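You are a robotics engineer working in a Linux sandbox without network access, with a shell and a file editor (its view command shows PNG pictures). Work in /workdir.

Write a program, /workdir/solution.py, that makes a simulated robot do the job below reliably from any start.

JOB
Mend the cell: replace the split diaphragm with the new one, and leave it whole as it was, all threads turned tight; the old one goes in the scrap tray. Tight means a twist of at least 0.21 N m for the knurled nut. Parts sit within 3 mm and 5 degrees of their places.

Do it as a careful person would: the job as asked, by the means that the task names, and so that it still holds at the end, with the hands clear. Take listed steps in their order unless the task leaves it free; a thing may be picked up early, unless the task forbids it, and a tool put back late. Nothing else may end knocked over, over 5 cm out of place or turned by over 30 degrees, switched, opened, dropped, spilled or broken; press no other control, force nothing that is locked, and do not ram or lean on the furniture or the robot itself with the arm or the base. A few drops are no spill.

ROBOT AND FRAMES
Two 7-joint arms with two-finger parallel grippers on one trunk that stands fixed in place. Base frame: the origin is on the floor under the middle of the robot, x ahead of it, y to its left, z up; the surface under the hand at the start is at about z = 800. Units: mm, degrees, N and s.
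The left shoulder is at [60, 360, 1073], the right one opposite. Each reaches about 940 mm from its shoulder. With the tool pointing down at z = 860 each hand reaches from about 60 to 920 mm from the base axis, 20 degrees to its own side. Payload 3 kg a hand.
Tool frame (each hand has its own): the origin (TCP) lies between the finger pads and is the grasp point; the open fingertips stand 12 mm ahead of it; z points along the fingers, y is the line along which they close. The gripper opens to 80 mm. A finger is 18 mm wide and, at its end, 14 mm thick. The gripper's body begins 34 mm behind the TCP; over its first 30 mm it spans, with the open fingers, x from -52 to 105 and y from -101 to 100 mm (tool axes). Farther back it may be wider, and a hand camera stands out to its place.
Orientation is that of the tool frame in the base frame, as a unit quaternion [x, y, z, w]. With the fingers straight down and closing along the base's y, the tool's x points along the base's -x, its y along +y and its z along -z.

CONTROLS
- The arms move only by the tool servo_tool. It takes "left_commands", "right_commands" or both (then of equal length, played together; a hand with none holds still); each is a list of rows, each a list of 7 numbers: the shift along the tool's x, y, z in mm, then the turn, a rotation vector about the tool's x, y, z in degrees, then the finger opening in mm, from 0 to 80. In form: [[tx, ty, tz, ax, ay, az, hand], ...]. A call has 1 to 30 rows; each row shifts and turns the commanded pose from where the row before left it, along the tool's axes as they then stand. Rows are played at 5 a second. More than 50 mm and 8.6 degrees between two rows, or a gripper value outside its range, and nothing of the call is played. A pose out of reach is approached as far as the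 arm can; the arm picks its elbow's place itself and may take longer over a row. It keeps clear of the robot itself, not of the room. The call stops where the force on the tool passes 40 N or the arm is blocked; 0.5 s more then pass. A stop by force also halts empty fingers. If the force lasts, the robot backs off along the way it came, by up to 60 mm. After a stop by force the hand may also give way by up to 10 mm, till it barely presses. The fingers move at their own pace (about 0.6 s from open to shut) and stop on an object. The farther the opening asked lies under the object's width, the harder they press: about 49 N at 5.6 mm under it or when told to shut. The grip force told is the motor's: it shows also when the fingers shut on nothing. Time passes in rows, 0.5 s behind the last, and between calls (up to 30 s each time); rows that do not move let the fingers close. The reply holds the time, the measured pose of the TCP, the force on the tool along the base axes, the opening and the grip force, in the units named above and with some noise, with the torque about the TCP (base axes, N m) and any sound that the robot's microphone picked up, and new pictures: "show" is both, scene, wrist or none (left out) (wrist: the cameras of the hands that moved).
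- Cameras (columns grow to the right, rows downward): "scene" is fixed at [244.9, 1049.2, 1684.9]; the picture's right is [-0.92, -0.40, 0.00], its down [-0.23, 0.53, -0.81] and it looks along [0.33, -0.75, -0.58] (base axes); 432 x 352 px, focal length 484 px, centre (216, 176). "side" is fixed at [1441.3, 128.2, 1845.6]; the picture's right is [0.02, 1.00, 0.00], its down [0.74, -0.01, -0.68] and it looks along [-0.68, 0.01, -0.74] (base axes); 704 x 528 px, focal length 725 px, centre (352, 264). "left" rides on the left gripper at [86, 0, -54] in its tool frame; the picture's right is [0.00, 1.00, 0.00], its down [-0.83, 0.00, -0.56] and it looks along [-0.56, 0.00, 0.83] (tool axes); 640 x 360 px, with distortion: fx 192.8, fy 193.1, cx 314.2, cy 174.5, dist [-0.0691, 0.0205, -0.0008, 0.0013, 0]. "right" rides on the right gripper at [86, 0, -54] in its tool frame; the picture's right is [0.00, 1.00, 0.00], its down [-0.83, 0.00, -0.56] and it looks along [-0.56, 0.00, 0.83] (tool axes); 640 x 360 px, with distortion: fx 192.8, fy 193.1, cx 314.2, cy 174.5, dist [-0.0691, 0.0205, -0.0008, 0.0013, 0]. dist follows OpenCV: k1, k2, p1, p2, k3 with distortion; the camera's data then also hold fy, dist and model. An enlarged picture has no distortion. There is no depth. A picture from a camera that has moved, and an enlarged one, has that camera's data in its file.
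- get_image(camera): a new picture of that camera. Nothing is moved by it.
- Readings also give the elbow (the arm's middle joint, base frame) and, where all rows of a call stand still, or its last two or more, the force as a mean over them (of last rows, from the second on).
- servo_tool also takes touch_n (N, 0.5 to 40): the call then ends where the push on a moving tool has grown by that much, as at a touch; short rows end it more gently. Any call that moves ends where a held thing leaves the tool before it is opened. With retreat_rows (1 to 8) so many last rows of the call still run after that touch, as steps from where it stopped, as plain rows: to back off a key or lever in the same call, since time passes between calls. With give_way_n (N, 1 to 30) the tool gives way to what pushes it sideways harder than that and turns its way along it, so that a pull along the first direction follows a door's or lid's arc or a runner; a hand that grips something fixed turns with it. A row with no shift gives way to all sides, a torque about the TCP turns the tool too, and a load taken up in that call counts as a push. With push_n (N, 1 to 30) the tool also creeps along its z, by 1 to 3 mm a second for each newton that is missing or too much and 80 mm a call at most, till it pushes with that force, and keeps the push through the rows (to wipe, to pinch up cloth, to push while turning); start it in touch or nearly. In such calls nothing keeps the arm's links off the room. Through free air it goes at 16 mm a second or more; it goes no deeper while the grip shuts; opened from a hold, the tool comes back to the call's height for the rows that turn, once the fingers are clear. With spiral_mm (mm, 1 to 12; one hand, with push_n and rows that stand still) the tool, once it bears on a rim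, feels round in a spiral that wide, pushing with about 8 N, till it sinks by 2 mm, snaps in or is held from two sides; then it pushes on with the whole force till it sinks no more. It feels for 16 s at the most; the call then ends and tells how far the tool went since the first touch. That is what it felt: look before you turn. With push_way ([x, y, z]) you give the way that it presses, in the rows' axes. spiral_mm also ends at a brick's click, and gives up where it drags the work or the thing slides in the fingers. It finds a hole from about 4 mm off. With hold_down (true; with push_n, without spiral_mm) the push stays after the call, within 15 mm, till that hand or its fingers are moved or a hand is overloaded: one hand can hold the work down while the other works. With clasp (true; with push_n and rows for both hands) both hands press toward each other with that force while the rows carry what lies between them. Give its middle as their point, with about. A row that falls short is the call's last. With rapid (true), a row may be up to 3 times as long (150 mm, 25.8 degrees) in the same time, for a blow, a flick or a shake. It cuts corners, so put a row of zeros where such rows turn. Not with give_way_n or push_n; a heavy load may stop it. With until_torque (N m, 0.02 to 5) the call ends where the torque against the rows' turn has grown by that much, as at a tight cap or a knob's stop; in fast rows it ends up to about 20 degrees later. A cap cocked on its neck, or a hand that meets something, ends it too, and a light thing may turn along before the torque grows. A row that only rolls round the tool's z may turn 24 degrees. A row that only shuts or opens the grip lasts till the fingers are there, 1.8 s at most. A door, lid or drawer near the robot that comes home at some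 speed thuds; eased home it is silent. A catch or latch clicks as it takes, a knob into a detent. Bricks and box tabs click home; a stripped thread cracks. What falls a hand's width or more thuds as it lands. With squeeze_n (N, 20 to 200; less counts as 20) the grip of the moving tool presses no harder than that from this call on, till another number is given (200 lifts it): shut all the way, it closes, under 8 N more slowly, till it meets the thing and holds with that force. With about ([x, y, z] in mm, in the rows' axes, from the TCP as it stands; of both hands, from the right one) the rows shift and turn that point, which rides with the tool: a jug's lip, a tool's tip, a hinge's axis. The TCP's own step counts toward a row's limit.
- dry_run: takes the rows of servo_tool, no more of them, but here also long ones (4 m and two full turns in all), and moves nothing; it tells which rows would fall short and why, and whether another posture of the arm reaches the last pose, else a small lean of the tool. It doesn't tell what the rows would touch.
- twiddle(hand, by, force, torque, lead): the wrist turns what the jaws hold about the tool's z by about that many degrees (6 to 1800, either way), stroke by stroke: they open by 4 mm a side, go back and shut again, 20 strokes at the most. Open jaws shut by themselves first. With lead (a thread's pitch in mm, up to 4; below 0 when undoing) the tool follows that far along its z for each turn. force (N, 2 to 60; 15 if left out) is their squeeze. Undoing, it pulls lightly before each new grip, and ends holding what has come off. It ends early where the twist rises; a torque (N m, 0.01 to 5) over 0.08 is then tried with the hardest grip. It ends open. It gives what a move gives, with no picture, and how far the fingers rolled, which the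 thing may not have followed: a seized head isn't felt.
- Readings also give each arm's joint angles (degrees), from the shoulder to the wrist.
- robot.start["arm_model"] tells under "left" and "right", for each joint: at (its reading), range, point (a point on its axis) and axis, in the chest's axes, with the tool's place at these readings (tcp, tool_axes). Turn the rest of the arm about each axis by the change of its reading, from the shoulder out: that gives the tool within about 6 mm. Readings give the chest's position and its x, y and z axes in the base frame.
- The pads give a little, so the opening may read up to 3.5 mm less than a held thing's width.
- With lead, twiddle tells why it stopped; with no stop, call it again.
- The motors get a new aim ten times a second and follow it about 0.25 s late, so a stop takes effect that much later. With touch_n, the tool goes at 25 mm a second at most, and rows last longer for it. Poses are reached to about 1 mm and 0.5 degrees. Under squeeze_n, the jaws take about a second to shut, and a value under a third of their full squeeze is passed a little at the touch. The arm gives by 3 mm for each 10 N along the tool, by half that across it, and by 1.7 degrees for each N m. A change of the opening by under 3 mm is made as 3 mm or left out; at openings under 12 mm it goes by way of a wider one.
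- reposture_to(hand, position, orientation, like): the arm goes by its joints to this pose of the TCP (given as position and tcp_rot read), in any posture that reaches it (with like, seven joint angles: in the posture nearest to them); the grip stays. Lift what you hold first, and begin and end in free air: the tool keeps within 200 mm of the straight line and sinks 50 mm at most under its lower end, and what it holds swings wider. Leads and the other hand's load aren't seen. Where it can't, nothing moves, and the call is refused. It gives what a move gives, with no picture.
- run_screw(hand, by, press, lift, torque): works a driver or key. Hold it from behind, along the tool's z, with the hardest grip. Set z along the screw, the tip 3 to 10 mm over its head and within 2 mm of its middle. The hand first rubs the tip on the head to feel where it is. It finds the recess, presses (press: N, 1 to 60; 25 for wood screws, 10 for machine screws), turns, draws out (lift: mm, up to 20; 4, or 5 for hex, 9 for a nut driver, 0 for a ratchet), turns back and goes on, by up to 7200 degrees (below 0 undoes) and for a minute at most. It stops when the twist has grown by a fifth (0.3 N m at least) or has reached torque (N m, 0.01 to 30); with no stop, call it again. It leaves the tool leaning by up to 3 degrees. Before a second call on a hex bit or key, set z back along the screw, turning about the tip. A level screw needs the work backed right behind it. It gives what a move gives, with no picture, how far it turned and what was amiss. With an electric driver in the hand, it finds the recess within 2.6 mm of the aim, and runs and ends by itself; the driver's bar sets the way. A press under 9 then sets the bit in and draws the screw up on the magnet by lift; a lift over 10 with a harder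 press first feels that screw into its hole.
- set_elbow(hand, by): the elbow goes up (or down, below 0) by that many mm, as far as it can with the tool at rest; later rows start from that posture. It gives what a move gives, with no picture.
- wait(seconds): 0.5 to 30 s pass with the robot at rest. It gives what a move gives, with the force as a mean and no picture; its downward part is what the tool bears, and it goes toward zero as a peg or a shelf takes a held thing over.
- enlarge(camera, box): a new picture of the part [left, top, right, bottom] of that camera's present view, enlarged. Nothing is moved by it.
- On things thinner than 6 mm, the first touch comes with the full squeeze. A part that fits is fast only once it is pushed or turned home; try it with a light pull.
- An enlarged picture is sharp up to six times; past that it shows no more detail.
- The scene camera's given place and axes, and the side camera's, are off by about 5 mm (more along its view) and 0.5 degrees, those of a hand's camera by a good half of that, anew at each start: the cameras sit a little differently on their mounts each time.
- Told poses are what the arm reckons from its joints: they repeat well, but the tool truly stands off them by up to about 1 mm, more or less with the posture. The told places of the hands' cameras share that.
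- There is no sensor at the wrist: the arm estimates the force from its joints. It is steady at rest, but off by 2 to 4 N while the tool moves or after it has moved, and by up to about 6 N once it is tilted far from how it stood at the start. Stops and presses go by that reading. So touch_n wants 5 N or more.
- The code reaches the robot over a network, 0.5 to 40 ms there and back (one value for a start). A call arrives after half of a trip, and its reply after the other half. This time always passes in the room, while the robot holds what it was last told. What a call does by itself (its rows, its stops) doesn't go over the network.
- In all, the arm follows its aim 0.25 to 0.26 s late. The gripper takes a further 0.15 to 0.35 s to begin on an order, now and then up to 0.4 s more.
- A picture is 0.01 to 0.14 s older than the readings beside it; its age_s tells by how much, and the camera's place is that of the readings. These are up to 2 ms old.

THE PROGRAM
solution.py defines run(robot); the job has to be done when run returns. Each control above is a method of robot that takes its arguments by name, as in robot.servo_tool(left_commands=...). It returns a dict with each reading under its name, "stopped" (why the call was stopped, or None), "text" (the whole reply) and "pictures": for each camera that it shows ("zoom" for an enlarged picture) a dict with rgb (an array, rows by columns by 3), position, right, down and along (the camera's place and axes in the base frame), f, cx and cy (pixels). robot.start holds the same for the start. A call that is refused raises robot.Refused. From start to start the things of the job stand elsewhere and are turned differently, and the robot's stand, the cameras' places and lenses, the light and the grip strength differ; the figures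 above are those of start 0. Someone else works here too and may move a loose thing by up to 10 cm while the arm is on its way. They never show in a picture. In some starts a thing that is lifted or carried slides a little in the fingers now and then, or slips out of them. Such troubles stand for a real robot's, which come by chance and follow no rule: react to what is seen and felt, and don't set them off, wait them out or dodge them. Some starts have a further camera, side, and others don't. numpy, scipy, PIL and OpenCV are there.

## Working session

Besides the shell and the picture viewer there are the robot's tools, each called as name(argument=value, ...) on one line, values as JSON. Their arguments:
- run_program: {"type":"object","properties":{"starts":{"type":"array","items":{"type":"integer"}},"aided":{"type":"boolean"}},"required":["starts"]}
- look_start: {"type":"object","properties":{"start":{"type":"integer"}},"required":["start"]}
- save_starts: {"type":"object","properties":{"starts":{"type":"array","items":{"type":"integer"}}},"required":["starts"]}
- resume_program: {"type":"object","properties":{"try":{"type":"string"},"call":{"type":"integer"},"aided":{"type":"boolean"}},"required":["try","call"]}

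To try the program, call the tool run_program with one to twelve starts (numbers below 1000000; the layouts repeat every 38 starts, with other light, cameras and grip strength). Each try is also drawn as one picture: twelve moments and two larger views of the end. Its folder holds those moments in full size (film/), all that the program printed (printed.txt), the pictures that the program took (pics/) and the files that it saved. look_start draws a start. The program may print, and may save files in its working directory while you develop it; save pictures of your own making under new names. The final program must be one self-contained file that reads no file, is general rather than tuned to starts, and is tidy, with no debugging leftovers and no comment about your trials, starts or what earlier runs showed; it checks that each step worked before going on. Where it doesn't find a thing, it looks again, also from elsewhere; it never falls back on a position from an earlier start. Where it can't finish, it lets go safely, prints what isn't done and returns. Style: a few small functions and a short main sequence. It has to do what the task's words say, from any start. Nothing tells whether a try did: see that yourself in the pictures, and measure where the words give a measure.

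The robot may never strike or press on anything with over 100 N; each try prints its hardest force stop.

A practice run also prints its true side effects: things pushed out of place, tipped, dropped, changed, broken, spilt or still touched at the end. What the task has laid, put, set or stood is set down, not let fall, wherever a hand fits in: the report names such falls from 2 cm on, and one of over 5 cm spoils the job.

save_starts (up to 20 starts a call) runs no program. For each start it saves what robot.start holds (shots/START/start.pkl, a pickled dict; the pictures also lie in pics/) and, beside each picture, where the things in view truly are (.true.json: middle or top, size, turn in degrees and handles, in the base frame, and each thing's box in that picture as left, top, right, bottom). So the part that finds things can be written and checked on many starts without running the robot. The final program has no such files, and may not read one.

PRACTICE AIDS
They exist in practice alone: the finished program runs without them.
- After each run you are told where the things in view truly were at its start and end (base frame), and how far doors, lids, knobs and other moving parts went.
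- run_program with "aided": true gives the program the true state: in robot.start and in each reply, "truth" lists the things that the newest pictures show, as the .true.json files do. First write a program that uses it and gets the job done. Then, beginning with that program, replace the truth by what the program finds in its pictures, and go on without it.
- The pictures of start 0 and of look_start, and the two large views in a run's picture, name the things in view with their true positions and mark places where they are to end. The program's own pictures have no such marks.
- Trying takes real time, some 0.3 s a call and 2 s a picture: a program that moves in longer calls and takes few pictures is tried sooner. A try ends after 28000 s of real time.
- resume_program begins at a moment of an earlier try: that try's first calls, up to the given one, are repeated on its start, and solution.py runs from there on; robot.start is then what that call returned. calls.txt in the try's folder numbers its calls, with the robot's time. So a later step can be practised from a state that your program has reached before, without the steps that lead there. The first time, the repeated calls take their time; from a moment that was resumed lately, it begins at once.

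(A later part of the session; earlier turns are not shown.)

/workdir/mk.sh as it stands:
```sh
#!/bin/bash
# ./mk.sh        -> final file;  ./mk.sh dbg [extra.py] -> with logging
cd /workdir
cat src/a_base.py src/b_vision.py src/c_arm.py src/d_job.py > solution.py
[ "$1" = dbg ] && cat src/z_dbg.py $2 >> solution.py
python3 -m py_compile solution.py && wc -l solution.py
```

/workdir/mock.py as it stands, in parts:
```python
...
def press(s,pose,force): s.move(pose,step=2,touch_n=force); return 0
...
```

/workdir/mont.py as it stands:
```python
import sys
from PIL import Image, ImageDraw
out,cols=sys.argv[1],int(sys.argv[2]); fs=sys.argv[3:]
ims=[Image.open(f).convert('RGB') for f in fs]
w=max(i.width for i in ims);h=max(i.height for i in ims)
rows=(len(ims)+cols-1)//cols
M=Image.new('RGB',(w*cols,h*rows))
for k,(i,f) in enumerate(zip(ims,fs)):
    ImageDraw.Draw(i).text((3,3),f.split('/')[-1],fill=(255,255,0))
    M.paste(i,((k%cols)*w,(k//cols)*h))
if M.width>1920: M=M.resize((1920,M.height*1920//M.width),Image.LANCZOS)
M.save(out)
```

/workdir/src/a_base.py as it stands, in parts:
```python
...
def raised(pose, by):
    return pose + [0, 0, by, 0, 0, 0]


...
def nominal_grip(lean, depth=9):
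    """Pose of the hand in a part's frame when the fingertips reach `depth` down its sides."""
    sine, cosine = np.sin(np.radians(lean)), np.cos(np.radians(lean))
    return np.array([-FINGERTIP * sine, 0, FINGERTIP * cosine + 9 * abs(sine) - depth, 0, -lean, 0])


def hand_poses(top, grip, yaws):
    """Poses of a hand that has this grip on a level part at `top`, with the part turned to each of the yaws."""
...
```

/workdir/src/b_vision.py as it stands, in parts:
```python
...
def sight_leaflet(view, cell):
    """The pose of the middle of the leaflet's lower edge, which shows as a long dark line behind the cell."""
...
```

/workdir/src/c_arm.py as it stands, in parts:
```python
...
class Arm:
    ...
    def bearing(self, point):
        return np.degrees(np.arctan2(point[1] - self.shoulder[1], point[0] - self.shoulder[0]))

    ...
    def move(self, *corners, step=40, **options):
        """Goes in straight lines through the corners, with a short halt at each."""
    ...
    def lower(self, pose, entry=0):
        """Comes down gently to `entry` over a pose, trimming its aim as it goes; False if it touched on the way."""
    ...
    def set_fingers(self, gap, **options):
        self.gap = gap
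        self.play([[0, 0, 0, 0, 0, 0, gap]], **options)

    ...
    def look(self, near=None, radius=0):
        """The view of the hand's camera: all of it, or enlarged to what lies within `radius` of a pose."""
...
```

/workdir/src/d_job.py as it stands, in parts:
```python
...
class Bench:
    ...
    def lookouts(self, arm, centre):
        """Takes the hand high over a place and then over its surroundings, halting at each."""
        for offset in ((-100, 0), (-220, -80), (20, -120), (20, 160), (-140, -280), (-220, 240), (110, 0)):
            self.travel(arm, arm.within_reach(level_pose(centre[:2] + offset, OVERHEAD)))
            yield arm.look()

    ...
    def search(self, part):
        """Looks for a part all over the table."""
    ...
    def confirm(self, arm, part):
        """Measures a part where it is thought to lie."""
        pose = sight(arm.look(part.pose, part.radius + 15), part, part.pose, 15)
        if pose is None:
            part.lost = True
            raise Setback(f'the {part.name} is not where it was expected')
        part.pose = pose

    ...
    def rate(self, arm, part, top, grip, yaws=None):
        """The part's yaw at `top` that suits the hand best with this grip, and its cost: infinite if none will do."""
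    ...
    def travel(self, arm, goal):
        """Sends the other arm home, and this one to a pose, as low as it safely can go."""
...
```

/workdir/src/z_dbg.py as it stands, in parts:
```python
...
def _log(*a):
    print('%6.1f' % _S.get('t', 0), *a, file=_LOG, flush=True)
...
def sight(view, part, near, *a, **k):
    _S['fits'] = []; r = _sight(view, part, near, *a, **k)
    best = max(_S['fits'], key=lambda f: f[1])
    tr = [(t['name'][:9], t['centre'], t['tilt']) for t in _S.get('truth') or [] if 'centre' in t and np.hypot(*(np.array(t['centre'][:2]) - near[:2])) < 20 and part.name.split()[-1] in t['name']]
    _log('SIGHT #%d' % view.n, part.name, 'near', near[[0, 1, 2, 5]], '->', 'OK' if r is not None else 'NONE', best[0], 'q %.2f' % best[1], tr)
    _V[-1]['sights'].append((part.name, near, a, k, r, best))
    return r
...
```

```bash
cd /workdir && grep -o "#[0-9]* [lr] .* j \[[^]]*\]" runs/011_start0/log.txt | sed -e 's/F \[[^]]*\] T \[[^]]*\]//' | sed -n '54,135p' | awk '{print}' | cut -c1-150 | grep -v " 1 {"; python3 - <<'E'
import pickle
s=pickle.load(open('/workdir/shots/0/start.pkl','rb'))
import pprint; pprint.pprint(s['arm_model'], width=200)
E
```

```text
#66 l 12 {} p [782.9, 151.1, 896.8]  o 26.9 49.0 j [42, 56, -41, 70, 37, 66, 74]
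#67 l 6 {'touch_n': 10} p [783.0, 151.3, 916.7]  o 26.9 48.7 j [42, 55, -41, 70, 36, 68, 74]
#68 l 13 {'rapid': True} p [578.9, 294.5, 853.7]  o 26.9 49.2 j [47, 22, -38, 132, 25, 33, -17]
#70 l 6 {'touch_n': 6} p [579.2, 294.6, 829.5]  o 26.9 49.1 j [44, 25, -34, 132, 28, 30, -20]
#71 l 8 {'touch_n': 6} p [579.4, 294.5, 820.9]  o 26.9 49.1 j [43, 26, -33, 131, 29, 29, -20]
#73 l 5 {} p [578.9, 294.4, 880.8]  o 36.9 0.0 j [48, 18, -40, 133, 19, 35, -13]
#75 l 17 {'rapid': True} p [704.4, 202.4, 928.5]  o 36.9 0.0 j [21, 29, -8, 100, 5, 51, -189]
#77 l 6 {'touch_n': 8} p [704.9, 202.4, 905.3]  o 36.9 0.0 j [22, 31, -9, 100, 7, 49, -190]
#78 l 3 {'touch_n': 8} p [703.9, 202.7, 897.0]  o 36.9 0.0 j [22, 32, -9, 101, 7, 48, -190]
#79 l 2 {'touch_n': 8} p [704.9, 202.7, 893.4]  o 36.9 0.0 j [22, 32, -9, 101, 7, 48, -190]
#81 l 12 {} p [704.9, 202.5, 894.4]  o 25.9 48.7 j [60, 48, -56, 98, 46, 59, 64]
#83 l 12 {} p [705.5, 202.1, 893.1]  o 36.9 0.1 j [22, 32, -9, 101, 7, 47, -191]
#85 l 12 {} p [704.7, 202.6, 894.3]  o 26.7 48.8 j [60, 49, -56, 98, 46, 60, 64]
#87 l 12 {} p [704.9, 202.5, 893.0]  o 36.7 0.0 j [22, 32, -10, 101, 7, 47, -191]
#89 l 12 {} p [704.7, 202.4, 894.0]  o 26.9 49.0 j [60, 49, -56, 98, 46, 60, 64]
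#91 l 12 {} p [705.1, 202.6, 893.4]  o 36.9 0.0 j [22, 32, -10, 101, 7, 48, -191]
#93 l 12 {} p [704.8, 202.5, 894.1]  o 26.1 49.4 j [60, 49, -56, 98, 46, 60, 63]
#95 l 12 {} p [705.4, 203.3, 893.4]  o 36.1 0.0 j [23, 32, -10, 101, 7, 47, -191]
#97 l 12 {} p [704.9, 202.7, 894.3]  o 26.9 49.3 j [60, 49, -56, 98, 46, 60, 64]
#99 l 12 {} p [704.9, 202.8, 893.5]  o 36.9 0.2 j [23, 32, -10, 101, 7, 47, -191]
#101 l 12 {} p [704.8, 202.9, 894.5]  o 26.9 49.4 j [60, 49, -56, 98, 46, 60, 64]
#103 l 12 {} p [704.9, 201.6, 893.8]  o 36.9 0.2 j [22, 32, -10, 101, 7, 48, -191]
#105 l 12 {} p [704.8, 202.2, 894.8]  o 26.1 49.1 j [60, 49, -56, 98, 46, 60, 64]
#107 l 12 {} p [705.0, 202.1, 893.1]  o 36.1 0.0 j [22, 32, -10, 100, 7, 48, -191]
#109 l 12 {} p [705.4, 202.2, 897.2]  o 26.9 49.5 j [60, 48, -56, 98, 46, 60, 64]
#110 l 6 {'touch_n': 10} p [705.2, 202.9, 916.5]  o 26.9 49.6 j [60, 47, -57, 98, 44, 61, 64]
#111 l 12 {'rapid': True} p [503.4, 294.3, 853.9]  o 26.9 49.1 j [71, 16, -58, 146, 29, 29, -21]
#113 l 7 {'touch_n': 6} p [503.5, 293.9, 829.4]  o 26.9 49.2 j [64, 20, -50, 145, 36, 27, -26]
#114 l 8 {'touch_n': 6} p [503.0, 294.3, 820.6]  o 26.9 49.1 j [62, 22, -48, 145, 39, 26, -27]
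#116 l 5 {} p [503.2, 294.3, 880.6]  o 36.9 0.1 j [77, 10, -66, 147, 17, 31, -12]
#118 l 18 {'rapid': True} p [699.5, 108.9, 928.8]  o 36.9 0.1 j [152, -60, -110, 90, -58, 73, -156]
#120 l 6 {'touch_n': 8} p [699.2, 109.1, 906.2]  o 36.9 0.0 j [152, -62, -111, 90, -60, 71, -156]
#121 l 3 {'touch_n': 8} p [699.2, 109.3, 897.0]  o 36.9 0.1 j [152, -62, -112, 90, -60, 70, -156]
#122 l 2 {'touch_n': 8} p [699.6, 109.3, 893.3]  o 36.9 0.1 j [152, -62, -112, 90, -60, 70, -156]
#124 l 12 {} p [699.7, 109.3, 894.2]  o 25.9 49.3 j [164, -47, -133, 92, -39, 58, 112]
#126 l 12 {} p [700.0, 109.9, 893.3]  o 36.9 0.2 j [149, -72, -103, 89, -71, 78, -153]
#128 l 12 {} p [699.3, 108.4, 894.2]  o 26.6 48.3 j [161, -50, -128, 92, -43, 60, 114]
#130 l 12 {} p [699.7, 109.4, 892.4]  o 36.6 0.0 j [149, -73, -102, 89, -72, 78, -153]
#132 l 12 {} p [699.7, 109.4, 893.4]  o 26.9 49.0 j [161, -50, -128, 92, -44, 61, 114]
#134 l 12 {} p [700.0, 109.1, 892.8]  o 37.0 0.0 j [149, -72, -102, 89, -72, 78, -153]
#136 l 12 {} p [699.5, 109.1, 893.8]  o 26.1 49.5 j [160, -50, -127, 92, -44, 61, 114]
#138 l 12 {} p [700.1, 109.5, 892.5]  o 36.1 0.1 j [149, -73, -102, 89, -72, 78, -153]
#140 l 12 {} p [699.5, 109.1, 893.9]  o 26.8 48.7 j [160, -51, -127, 92, -45, 61, 114]
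#142 l 12 {} p [699.8, 109.9, 892.8]  o 36.9 0.1 j [149, -73, -102, 90, -72, 78, -153]
#144 l 12 {} p [699.6, 109.3, 893.7]  o 27.1 49.2 j [159, -52, -126, 92, -46, 62, 115]
#146 l 12 {} p [700.3, 108.9, 893.0]  o 37.1 0.1 j [149, -74, -101, 89, -73, 79, -152]
#148 l 12 {} p [699.2, 108.8, 894.0]  o 26.1 48.8 j [158, -52, -124, 91, -47, 62, 116]
#150 l 12 {} p [699.5, 109.5, 892.5]  o 36.1 0.1 j [149, -74, -101, 89, -73, 79, -153]
{'left': {'at': [1.78, -23.35, 1.88, 132.26, 0.79, 71.12, 3.24],
          'axis': [[0.0, 0.0, -1.0], [0.0311, 0.9995, 0.0], [0.3962, -0.0123, -0.9181], [0.0613, 0.998, 0.013], [-0.9444, 0.0537, 0.3243], [0.0568, 0.9984, -0.0001], [0.0007, 0.0, 1.0]],
          'point': [[60.0, 360.0, 0.0], [60.0, 360.0, 0.0], [-65.2, 363.9, 290.1], [10.4, 358.8, 322.8], [399.7, 335.5, 276.3], [399.7, 335.5, 276.3], [487.5, 330.5, 169.3]],
          'range': [[-164.0, 164.0], [-99.0, 99.0], [-164.0, 164.0], [6.0, 174.0], [-164.0, 164.0], [-33.0, 179.0], [-209.0, 119.0]],
          'slides': [False, False, False, False, False, False, False],
          'tcp': [487.4, 330.5, 69.3],
          'tool_axes': [[-1.0, 0.0003, 0.0007], [0.0003, 1.0, -0.0001], [-0.0007, 0.0, -1.0]]},
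 'right': {'at': [15.25, 11.99, 5.77, 93.29, -1.25, 74.82, 21.24],
           'axis': [[0.0, 0.0, 1.0], [-0.2631, 0.9648, 0.0], [0.2004, 0.0546, 0.9782], [-0.3567, 0.934, 0.0209], [0.8995, 0.3494, -0.2624], [-0.3621, 0.9321, -0.0002], [-0.0005, -0.0004, -1.0]],
           'point': [[60.0, -360.0, 0.0], [60.0, -360.0, 0.0], [123.3, -342.7, 309.1], [198.6, -313.6, 292.1], [564.8, -173.3, 270.9], [564.8, -173.3, 270.9], [646.8, -141.4, 163.8]],
           'range': [[-164.0, 164.0], [-99.0, 99.0], [-164.0, 164.0], [6.0, 174.0], [-164.0, 164.0], [-33.0, 179.0], [-209.0, 119.0]],
           'slides': [False, False, False, False, False, False, False],
           'tcp': [646.8, -141.5, 63.8],
           'tool_axes': [[-1.0, 0.0002, 0.0005], [0.0002, 1.0, -0.0004], [-0.0005, -0.0004, -1.0]]}}
```

```bash
cd /workdir && sed -n '/fit the new diaphragm/,$p' runs/011_start9/log.txt | cut -c1-260 | head -40
```

```text
 422.8 ===== fit the new diaphragm call 243
 426.3   #244 r 12 {} p [784.7, -138.0, 873.8] F [-0.9, -0.1, 0.7] T [0.01, 0.25, -0.09] o 62.9 0.0 j [14, 51, 4, 70, -4, 59, 2]  
 427.2   #245 r 1 {} p [784.8, -138.0, 874.2] F [-0.1, 0.7, 1.3] T [-0.08, 0.32, -0.14] o 67.9 0.0 j [14, 51, 4, 70, -4, 59, 2]  
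 427.2 SIGHT #246 new diaphragm near [ 785.39 -138.84  810.83   -0.  ] -> OK [ 784.72 -138.7   810.84   -0.21    0.38   -0.  ] q 0.84 [('new diaph', [784.0, -139.0, 805.0], 0)]
 430.1   #247 r 11 {'touch_n': 8} p [784.2, -138.4, 826.6] F [-0.3, -0.9, 2.5] T [0.05, 0.19, -0.15] o 67.9 0.1 j [14, 55, 4, 70, -4, 55, 2]  
 431.2   #248 r 3 {'touch_n': 8} p [783.8, -138.4, 818.8] F [1.1, -0.4, 1.6] T [-0.03, 0.21, 0.0] o 67.9 0.0 j [14, 56, 4, 69, -4, 55, 2]  
 432.1   #249 r 2 {'touch_n': 8} p [785.3, -139.0, 814.6] F [-1.6, 0.5, 0.9] T [-0.22, -0.09, -0.1] o 67.9 0.1 j [14, 57, 4, 69, -4, 55, 2]  
 434.9   #250 r 1 {'squeeze_n': 25} p [785.3, -138.9, 815.1] F [-0.8, 0.5, 1.3] T [-0.23, 0.04, -0.07] o 32.8 20.1 j [14, 57, 4, 69, -4, 55, 2]  
 436.2   #251 r 1 {} p [785.3, -138.9, 815.1] F [-0.9, 0.5, 1.3] T [-0.2, 0.02, -0.09] o 67.5 0.1 j [14, 57, 4, 69, -4, 55, 2]  
 436.2 SETBACK the fingers missed the new diaphragm
 437.2   #252 l 1 {} p [379.0, 504.0, 1128.9] F [-0.2, -0.2, 0.9] T [0.04, -0.07, 0.0] o 80.0 0.0 j [14, -45, -31, 144, -21, 77, -4]  
 443.0   #253 r 26 {} p [379.8, -502.8, 1132.8] F [-1.0, -0.6, 0.6] T [0.07, -0.16, 0.02] o 67.5 0.0 j [-8, -39, -13, 145, -9, 74, -16]  
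 448.0   #254 l 22 {} p [652.0, -112.6, 1100.9] F [0.2, 0.2, 0.9] T [0.04, 0.09, 0.0] o 80.0 0.0 j [39, 45, -1, 46, 1, 88, 38]  
 448.0 SIGHT #256 new diaphragm near [ 784.72 -137.2   811.      0.  ] -> OK [ 784.76 -137.87  810.95    0.03    0.02   -0.  ] q 0.87 [('new diaph', [784.0, -138.0, 805.0], 0)]
 453.8   #257 l 22 {} p [380.6, 503.8, 1132.4] F [-0.9, -0.2, 2.3] T [0.12, -0.06, 0.03] o 80.0 0.0 j [14, -45, -30, 144, -22, 78, -4]  
 459.5   #258 r 25 {} p [786.7, -140.0, 874.5] F [1.0, 0.8, 1.9] T [-0.01, 0.14, -0.22] o 67.5 0.0 j [14, 52, 5, 69, -4, 59, 8]  
 460.2   #259 r 1 {} p [786.7, -139.9, 874.9] F [1.0, 1.0, 2.1] T [-0.04, 0.11, -0.23] o 67.5 0.0 j [14, 51, 5, 69, -4, 59, 8]  
 460.2 SIGHT #260 new diaphragm near [ 784.76 -137.87  810.95   -0.  ] -> OK [ 784.78 -138.02  810.95   -0.18    0.36    0.  ] q 0.83 [('new diaph', [784.0, -138.0, 805.0], 0)]
 463.1   #261 r 11 {'touch_n': 8} p [787.5, -139.8, 826.7] F [1.0, 0.5, 1.7] T [-0.21, 0.22, 0.03] o 67.5 0.1 j [14, 56, 5, 68, -5, 56, 8]  
 464.2   #262 r 3 {'touch_n': 8} p [784.2, -138.1, 818.8] F [0.1, 0.4, 1.2] T [0.01, 0.13, -0.12] o 67.5 0.1 j [14, 56, 5, 69, -5, 54, 8]  
 465.1   #263 r 2 {'touch_n': 8} p [785.2, -137.6, 814.9] F [-0.3, -1.1, 3.7] T [0.07, 0.18, -0.15] o 67.5 0.1 j [14, 57, 5, 69, -5, 54, 8]  
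 468.7   #264 r 1 {'squeeze_n': 25} p [784.9, -137.7, 815.2] F [0.1, -0.1, 3.0] T [-0.05, 0.18, -0.08] o 33.1 21.2 j [14, 57, 5, 68, -5, 55, 8]  
 469.8   #265 r 1 {} p [784.8, -137.7, 815.2] F [0.4, 1.5, 1.5] T [-0.19, 0.15, 0.08] o 67.9 0.0 j [14, 57, 5, 69, -5, 54, 8]  
 469.8 SETBACK the fingers missed the new diaphragm
 470.6   #266 l 1 {} p [380.6, 503.8, 1132.5] F [-0.8, 0.3, 2.2] T [0.04, -0.09, -0.03] o 80.0 0.0 j [14, -45, -30, 144, -22, 78, -4]  
 476.4   #267 r 26 {} p [379.3, -501.9, 1133.5] F [1.4, 0.2, 0.3] T [-0.1, 0.24, -0.27] o 67.9 0.1 j [-7, -39, -14, 145, -9, 74, -15]  
 481.4   #268 l 22 {} p [654.5, -111.8, 1100.7] F [-0.9, -0.5, 1.3] T [0.1, -0.02, 0.03] o 80.0 0.1 j [39, 47, -2, 44, 1, 89, 38]  
 481.4 SIGHT #270 new diaphragm near [ 780.28 -135.02  811.      0.  ] -> OK [ 784.73 -136.43  810.9    -0.01   -0.05   -0.  ] q 0.84 [('new diaph', [784.0, -137.0, 805.0], 0)]
 487.2   #271 l 22 {} p [376.8, 503.8, 1129.6] F [-0.6, 0.1, 1.8] T [0.03, -0.06, 0.03] o 80.0 0.0 j [13, -45, -30, 145, -21, 77, -4]  
 492.8   #272 r 25 {} p [786.3, -136.6, 876.6] F [-0.2, -0.3, 0.7] T [0.01, 0.0, -0.19] o 67.9 0.0 j [14, 52, 4, 69, -4, 60, 8]  
 493.6   #273 r 1 {} p [786.4, -136.6, 877.0] F [-0.1, -0.3, 0.8] T [0.01, 0.01, -0.21] o 67.9 0.1 j [14, 51, 4, 69, -4, 60, 8]  
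 493.6 SIGHT #274 new diaphragm near [ 784.73 -136.43  810.9    -0.  ] -> OK [ 784.39 -136.45  811.04   -0.18    0.32   -0.  ] q 0.83 [('new diaph', [784.0, -137.0, 805.0], 0)]
 496.4   #275 r 11 {'touch_n': 8} p [786.8, -136.5, 829.2] F [0.0, 1.2, 2.1] T [-0.25, 0.12, -0.12] o 67.9 0.1 j [14, 56, 4, 68, -4, 56, 8]  
 497.7   #276 r 4 {'touch_n': 8} p [784.3, -136.1, 818.7] F [-0.3, -0.4, 2.0] T [0.14, -0.05, -0.09] o 67.9 0.0 j [14, 56, 4, 69, -4, 54, 8]  
 498.7   #277 r 2 {'touch_n': 8} p [784.5, -136.1, 814.8] F [-0.9, 0.7, 1.7] T [0.02, -0.11, -0.06] o 67.9 0.1 j [14, 57, 4, 69, -4, 54, 8]  
 501.8   #278 r 1 {'squeeze_n': 25} p [784.3, -136.2, 815.3] F [-1.1, 0.3, 2.0] T [0.06, -0.03, -0.1] o 33.0 17.8 j [14, 57, 4, 69, -4, 54, 8]  
 503.2   #279 r 1 {} p [784.3, -136.2, 815.3] F [-1.2, 0.2, 2.0] T [0.06, -0.06, -0.09] o 68.1 0.1 j [14, 57, 4, 69, -4, 54, 8]  
 503.2 SETBACK the fingers missed the new diaphragm
 503.9   #280 l 1 {} p [376.9, 503.4, 1129.8] F [-0.4, 0.3, 0.8] T [-0.08, 0.01, -0.05] o 80.0 0.1 j [13, -45, -30, 145, -21, 77, -4]  
 509.7   #281 r 26 {} p [378.6, -503.9, 1131.9] F [-0.7, 0.7, 0.2] T [-0.1, 0.05, -0.07] o 68.1 0.1 j [-8, -39, -13, 145, -9, 74, -16]  
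```

```bash
cd /workdir && cat mock.py | head -120; python3 - <<'E'
import json,glob
for s in range(38):
    t=json.load(open(glob.glob(f'/workdir/shots/{s}/pics/*scene*.true.json')[0]))
    t=t if isinstance(t,list) else t.get('things',t)
    d={x['name']:x for x in t}
    print(s,[(k[:12],v.get('centre') or v.get('top')) for k,v in d.items() if any(w in k for w in ('new dia','scrap','split'))])
E
```

```text
import pickle,json,glob,sys,time,numpy as np,traceback
np.set_printoptions(suppress=True, precision=1, linewidth=200)
exec(''.join(open('src/'+f).read() for f in ('a_base.py','b_vision.py','c_arm.py','d_job.py')))
LEAF={0:(863,263,-1),1:(834,115,-6),2:(907,318,-2),4:(805,-140,-1),5:(870,-65,-19),6:(894,287,-7),7:(934,270,11),8:(832,10,0),9:(949,9,4),12:(737,131,3),21:(858,184,-4),25:(843,181,-12)}
class Mock:
    class Refused(Exception): pass
    def __init__(s,start):
        s.start=start; s.r={k:v for k,v in start.items() if k!='pictures'}; s.t=0; s.worst=(99,)
    def servo_tool(s,rapid=False,**k):
        h='left' if 'left_commands' in k else 'right'; rows=np.array(k[h+'_commands']); assert len(rows)<=30
        p=np.array(s.r[h+'_position']); R=Rotation.from_quat(s.r[h+'_tcp_rot']); s.r=dict(s.r); arm=getattr(s.bench,h)
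        j=list(s.r[h+'_joint angles']); poses=[]
        for r in rows:
            pure=np.abs(r[[0,1,3,4]]).max()<1e-6
            assert np.linalg.norm(r[:3])<=50 and np.linalg.norm(r[3:6])<=(25.8 if rapid else 24.001 if pure else 8.6),r
            b0=arm.bearing(p); y0=(R*DOWN.inv()).as_euler('xyz',degrees=True)[2]
            p=p+R.apply(r[:3]); R=R*Rotation.from_rotvec(r[3:6],degrees=True); e=(R*DOWN.inv()).as_euler('xyz',degrees=True)
            j[6]+=wrap(e[2]-y0)-wrap(arm.bearing(p)-b0); poses.append(np.r_[p,e])
            assert -205<j[6]<112,j
        poses=np.array(poses); s.over=max(getattr(s,'over',-99),arm.overreach(poses).max())
        if s.bench.leaflet is not None: s.worst=min(s.worst,(clearance(poses,s.bench.leaflet_points(),rows[-1,6]).min(),s.step))
        s.t+=len(rows)*.2+.5+(.7 if len(rows)==1 else 0)
        s.r.update({h+'_position':p,h+'_tcp_rot':R.as_quat(),h+'_joint angles':j,'stopped':'x' if k.get('until_torque')==TIGHT else None})
        if rows[-1,6]>0: s.r[h+'_opening']=rows[-1,6]
        return s.r
def press(s,pose,force): s.move(pose,step=2,touch_n=force); return 0
def take(s,part,sq): s.set_fingers(0); s.reading[s.side+'_opening']=part.width; s.load=part
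Arm.press,Arm.take=press,take
Arm.look=lambda s,*a:None
sight=lambda v,part,near,*a,**k: near.copy()
_pick=Bench.pick
def pick(s,part,arm,grip):
    _pick(s,part,arm,grip)
    if 'dia' in part.name or grip[4]: s.out.append('%s:%s%d@%d'%(part.name[:3],arm.side[0],-grip[4],arm.aim[5]-arm.bearing(arm.aim)))
Bench.pick=pick
for st in [int(a) for a in sys.argv[1:]] or range(38):
    d=pickle.load(open(f'shots/{st}/start.pkl','rb')); T={}
    for f in glob.glob(f'shots/{st}/pics/*.true.json'):
        for t in json.load(open(f))['things']:
            if 'centre' in t: T[t['name']]=t
    if st==20: T['split diaphragm']=dict(centre=(748,233),yaw=-90)
    if st==24: T['scrap tray']=dict(centre=(700,-90),yaw=-90)
    rb=Mock(d); b=rb.bench=Bench(rb); b.out=[]; t0=time.time()
    c=T['split diaphragm']; cell=level_pose(c['centre'],886,c['yaw']+90); tray=level_pose(T['scrap tray']['centre'],830,T['scrap tray']['yaw']+90); new=T['new diaphragm']['centre']
    lf=LEAF.get(st,(max(cell[0]+110,new[0]+50 if abs(new[1]-cell[1]-100)<260 else 0),cell[1]+100,0))
    def fc():
        b.cell=cell
        for nut,top in zip(b.nuts,three_around(cell)): nut.pose=level_pose(top,886)
        b.flange.pose,b.old.pose=b.seat(879),b.seat(858)
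    def fs(): b.tray=tray; b.leaflet=level_pose(lf,800,lf[2]); b.new.pose=level_pose(new,811); b.travel(b.right,b.vantage(b.right,cell,960))
    b.find_cell,b.find_surroundings=fc,fs; sight_tray=lambda v,c:tray
    try:
        for rb.step,step in plan(b):
            step()
            if rb.step=='lift the flange off': parks=[tuple((p.pose[:2]-cell[:2]).round().astype(int).tolist()) for p in b.parts[:4]]
        b.withdraw()
        print(st,'ok t=%d'%rb.t,b.out,[(int(-g[4]),int(l-f)) for g,f,l in (b.stroke(n.pose) for n in b.nuts) if l-f<270],'over %.0f'%rb.over,'leaf %.0f'%rb.worst[0],rb.worst[1:],parks,'%.0fs'%(time.time()-t0),flush=True)
    except Setback as e: print(st,'FAIL',rb.step,e,b.out,flush=True)
0 [('new diaphrag', [762.0, 31.0, 805.0]), ('split diaphr', [729.0, 155.0, 852.0]), ('scrap tray', [590.0, -39.0, 815.0])]
1 [('new diaphrag', [594.0, -94.0, 805.0]), ('split diaphr', [648.0, 34.0, 852.0]), ('scrap tray', [614.0, -295.0, 815.0])]
2 [('new diaphrag', [672.0, 82.0, 805.0]), ('split diaphr', [758.0, 223.0, 852.0]), ('scrap tray', [787.0, -46.0, 815.0])]
3 [('new diaphrag', [616.0, -128.0, 805.0]), ('split diaphr', [655.0, 29.0, 852.0]), ('scrap tray', [616.0, -299.0, 815.0])]
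4 [('new diaphrag', [484.0, -223.0, 805.0]), ('split diaphr', [642.0, -31.0, 852.0]), ('scrap tray', [587.0, -357.0, 815.0])]
5 [('new diaphrag', [581.0, -31.0, 805.0]), ('split diaphr', [717.0, 37.0, 852.0]), ('scrap tray', [675.0, -291.0, 815.0])]
6 [('new diaphrag', [512.0, 168.0, 805.0]), ('split diaphr', [684.0, 224.0, 852.0]), ('scrap tray', [759.0, 50.0, 815.0])]
7 [('new diaphrag', [864.0, 149.0, 805.0]), ('split diaphr', [782.0, 293.0, 852.0]), ('scrap tray', [692.0, 34.0, 815.0])]
8 [('new diaphrag', [760.0, 81.0, 805.0]), ('split diaphr', [641.0, 111.0, 852.0]), ('scrap tray', [620.0, -219.0, 815.0])]
9 [('new diaphrag', [784.0, -139.0, 805.0]), ('split diaphr', [750.0, 45.0, 852.0]), ('scrap tray', [712.0, -284.0, 815.0])]
10 [('new diaphrag', [767.0, -14.0, 805.0]), ('split diaphr', [650.0, 66.0, 852.0]), ('scrap tray', [646.0, -264.0, 815.0])]
11 [('new diaphrag', [674.0, -46.0, 805.0]), ('split diaphr', [727.0, 103.0, 852.0]), ('scrap tray', [716.0, -227.0, 815.0])]
12 [('new diaphrag', [667.0, -98.0, 805.0]), ('split diaphr', [632.0, 66.0, 852.0]), ('scrap tray', [506.0, -115.0, 815.0])]
13 [('new diaphrag', [828.0, -98.0, 805.0]), ('split diaphr', [698.0, 103.0, 852.0]), ('scrap tray', [579.0, -166.0, 815.0])]
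14 [('new diaphrag', [512.0, -9.0, 805.0]), ('split diaphr', [650.0, 249.0, 852.0]), ('scrap tray', [723.0, 47.0, 815.0])]
15 [('new diaphrag', [537.0, -83.0, 805.0]), ('split diaphr', [623.0, 88.0, 852.0]), ('scrap tray', [609.0, -242.0, 815.0])]
16 [('new diaphrag', [520.0, 196.0, 805.0]), ('split diaphr', [662.0, 141.0, 852.0]), ('scrap tray', [664.0, -71.0, 815.0])]
17 [('new diaphrag', [792.0, 136.0, 805.0]), ('split diaphr', [766.0, 269.0, 852.0]), ('scrap tray', [668.0, -7.0, 815.0])]
18 [('new diaphrag', [712.0, 19.0, 805.0]), ('split diaphr', [683.0, 150.0, 852.0]), ('scrap tray', [680.0, -114.0, 815.0])]
19 [('new diaphrag', [806.0, -14.0, 805.0]), ('split diaphr', [712.0, 160.0, 852.0]), ('scrap tray', [663.0, -60.0, 815.0])]
20 [('new diaphrag', [683.0, 108.0, 805.0]), ('scrap tray', [813.0, 44.0, 815.0])]
21 [('new diaphrag', [490.0, 70.0, 805.0]), ('split diaphr', [673.0, 75.0, 852.0]), ('scrap tray', [698.0, -143.0, 815.0])]
22 [('new diaphrag', [505.0, -74.0, 805.0]), ('split diaphr', [643.0, 77.0, 852.0]), ('scrap tray', [671.0, -132.0, 815.0])]
23 [('new diaphrag', [691.0, 99.0, 805.0]), ('split diaphr', [623.0, 225.0, 852.0]), ('scrap tray', [529.0, -51.0, 815.0])]
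24 [('new diaphrag', [685.0, 56.0, 805.0]), ('split diaphr', [782.0, 234.0, 852.0]), ('scrap tray', [779.0, -97.0, 803.0])]
25 [('new diaphrag', [541.0, -110.0, 805.0]), ('split diaphr', [690.0, 175.0, 852.0]), ('scrap tray', [687.0, -49.0, 815.0])]
26 [('new diaphrag', [488.0, 191.0, 805.0]), ('split diaphr', [642.0, 128.0, 852.0]), ('scrap tray', [660.0, -202.0, 815.0])]
27 [('new diaphrag', [820.0, -61.0, 805.0]), ('split diaphr', [733.0, 67.0, 852.0]), ('scrap tray', [726.0, -263.0, 815.0])]
28 [('new diaphrag', [572.0, 106.0, 805.0]), ('split diaphr', [722.0, 76.0, 852.0]), ('scrap tray', [743.0, -157.0, 815.0])]
29 [('new diaphrag', [719.0, 19.0, 805.0]), ('split diaphr', [753.0, 174.0, 852.0]), ('scrap tray', [727.0, -155.0, 815.0])]
30 [('new diaphrag', [607.0, 58.0, 805.0]), ('split diaphr', [725.0, 82.0, 852.0]), ('scrap tray', [668.0, -244.0, 815.0])]
31 [('new diaphrag', [681.0, -168.0, 805.0]), ('split diaphr', [627.0, -21.0, 852.0]), ('scrap tray', [525.0, -289.0, 815.0])]
32 [('new diaphrag', [834.0, -62.0, 805.0]), ('split diaphr', [742.0, 110.0, 852.0]), ('scrap tray', [664.0, -132.0, 815.0])]
33 [('new diaphrag', [767.0, 153.0, 805.0]), ('split diaphr', [648.0, 60.0, 852.0]), ('scrap tray', [626.0, -270.0, 815.0])]
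34 [('new diaphrag', [468.0, 223.0, 805.0]), ('split diaphr', [649.0, 214.0, 852.0]), ('scrap tray', [563.0, -83.0, 815.0])]
35 [('new diaphrag', [660.0, 34.0, 805.0]), ('split diaphr', [668.0, 164.0, 852.0]), ('scrap tray', [541.0, -75.0, 815.0])]
36 [('new diaphrag', [774.0, 56.0, 805.0]), ('split diaphr', [658.0, 10.0, 852.0]), ('scrap tray', [622.0, -165.0, 815.0])]
37 [('new diaphrag', [604.0, -85.0, 805.0]), ('split diaphr', [732.0, -3.0, 852.0]), ('scrap tray', [704.0, -287.0, 815.0])]
```

```bash
cd /workdir && cat > exp_soft.py <<'E'

def _save(name, pic): cv2.imwrite(name, np.asarray(pic['rgb'])[..., ::-1])
def plan(bench):
    _S['bench'] = bench
    yield 'cell', bench.find_cell
    def exp():
        arm, part = bench.left, bench.new
        bench.leaflet = sight_leaflet(next(bench.lookouts(arm, bench.cell)), bench.cell)
        bench.search(part)
        grip = nominal_grip(0)
        yaw, _ = bench.rate(arm, part, part.pose, grip)
        bench.travel(arm, raised(hand_poses(part.pose, grip, [yaw])[0], 60))
        arm.set_fingers(68); bench.confirm(arm, part)
        arm.lower(hand_poses(part.pose, grip, [yaw])[0])
        for g in (56, 52, 49, 46, 42, 38, 30, 46, 62):
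            arm.set_fingers(g, squeeze_n=200)
            r = arm.robot.wait(seconds=0.5)
            _log('GAP', g, r['left_opening'], r['left_gripper_force'], [(t['name'], t['centre'], t['size']) for t in r.get('truth') or [] if 'new' in t['name']])
            _save('g%d_%d.png' % (_S['n'], g), arm.look(part.pose, 45).picture)
        for g in (50, 46, 40):
            bench.confirm(arm, part)
            arm.set_fingers(g)
            arm.move(raised(arm.aim, 35), step=5, touch_n=32)
            v = arm.look(raised(part.pose, 35), 45); _save('h%d_%d.png' % (_S['n'], g), v.picture)
            sight(v, part, raised(part.pose, 35), 10, heights=(0, -3, -6), tilt=6)
            here = arm.aim.copy()
            arm.move(here + [-80, 60, 80, 0, 0, -70], here)
            v = arm.look(raised(part.pose, 35), 45); _save('i%d_%d.png' % (_S['n'], g), v.picture)
            sight(v, part, raised(part.pose, 35), 10, heights=(0, -3, -6), tilt=6)
            _log('press', arm.press(raised(here, -35), 6))
            arm.set_fingers(64)
            arm.move(raised(here, -35))
        arm.move(raised(here, 80))
        for y in (-180, 90):
            arm.move(np.r_[arm.aim[:5], arm.bearing(arm.aim) + y])
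        for by in (200, 200, -30, 200):
            r = arm.robot.set_elbow(hand='left', by=by)
            _log('ELBOW', by, r['time_s'], r['left_position'], r['left_joint angles'], r['left_elbow'], r['text'][-400:])
    yield 'exp', exp
E
./mk.sh dbg exp_soft.py
```

```text
1029 solution.py
```

run_program(starts=[30], aided=true)

```text
start 30: the program ran to its end; ended at 122 s after 91 calls; force stops 0; side effects: none; picture: runs/012_start30/film.png
truly, at the start (base frame, mm): new diaphragm middle [607.0, 58.0, 805.0], turned 33.0 degrees; clamp flange middle [738.0, 80.0, 869.0], turned -96.0 degrees; knurled nut middle [779.0, 76.0, 876.0], turned -96.0 degrees; knurled nut middle [693.0, 39.0, 876.0], turned -96.0 degrees; knurled nut middle [704.0, 131.0, 876.0], turned -96.0 degrees; split diaphragm middle [725.0, 82.0, 852.0], turned -96.0 degrees; scrap tray top [668.0, -244.0, 803.0], turned -96.0 degrees; scrap tray middle [668.0, -244.0, 815.0], turned -96.0 degrees
truly, at the end (base frame, mm): new diaphragm middle [607.0, 57.0, 805.0], turned 29.0 degrees; clamp flange middle [738.0, 80.0, 869.0], turned -96.0 degrees; knurled nut middle [779.0, 76.0, 876.0], turned -96.0 degrees; knurled nut middle [693.0, 39.0, 876.0], turned -96.0 degrees; knurled nut middle [704.0, 131.0, 876.0], turned -96.0 degrees; split diaphragm middle [725.0, 82.0, 852.0], turned -96.0 degrees; scrap tray top [668.0, -244.0, 803.0], turned -96.0 degrees; retest tray middle [583.0, -551.0, 817.0], turned -98.0 degrees
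The cell is mended.
```

```bash
cd /workdir && sed -n '/===== exp/,$p' runs/012_start30/log.txt | cut -c1-330; cd runs/012_start30; ls *.png; python3 ../../mont.py /tmp/m.png 3 $(ls g*.png h*.png i*.png | sort -t_ -k1.2n)
```

```text
film.png
g31_56.png
g34_52.png
g37_49.png
g40_46.png
g43_42.png
g46_38.png
g49_30.png
g52_46.png
g55_62.png
h60_50.png
h69_46.png
h78_40.png
i62_50.png
i71_46.png
i80_40.png
```

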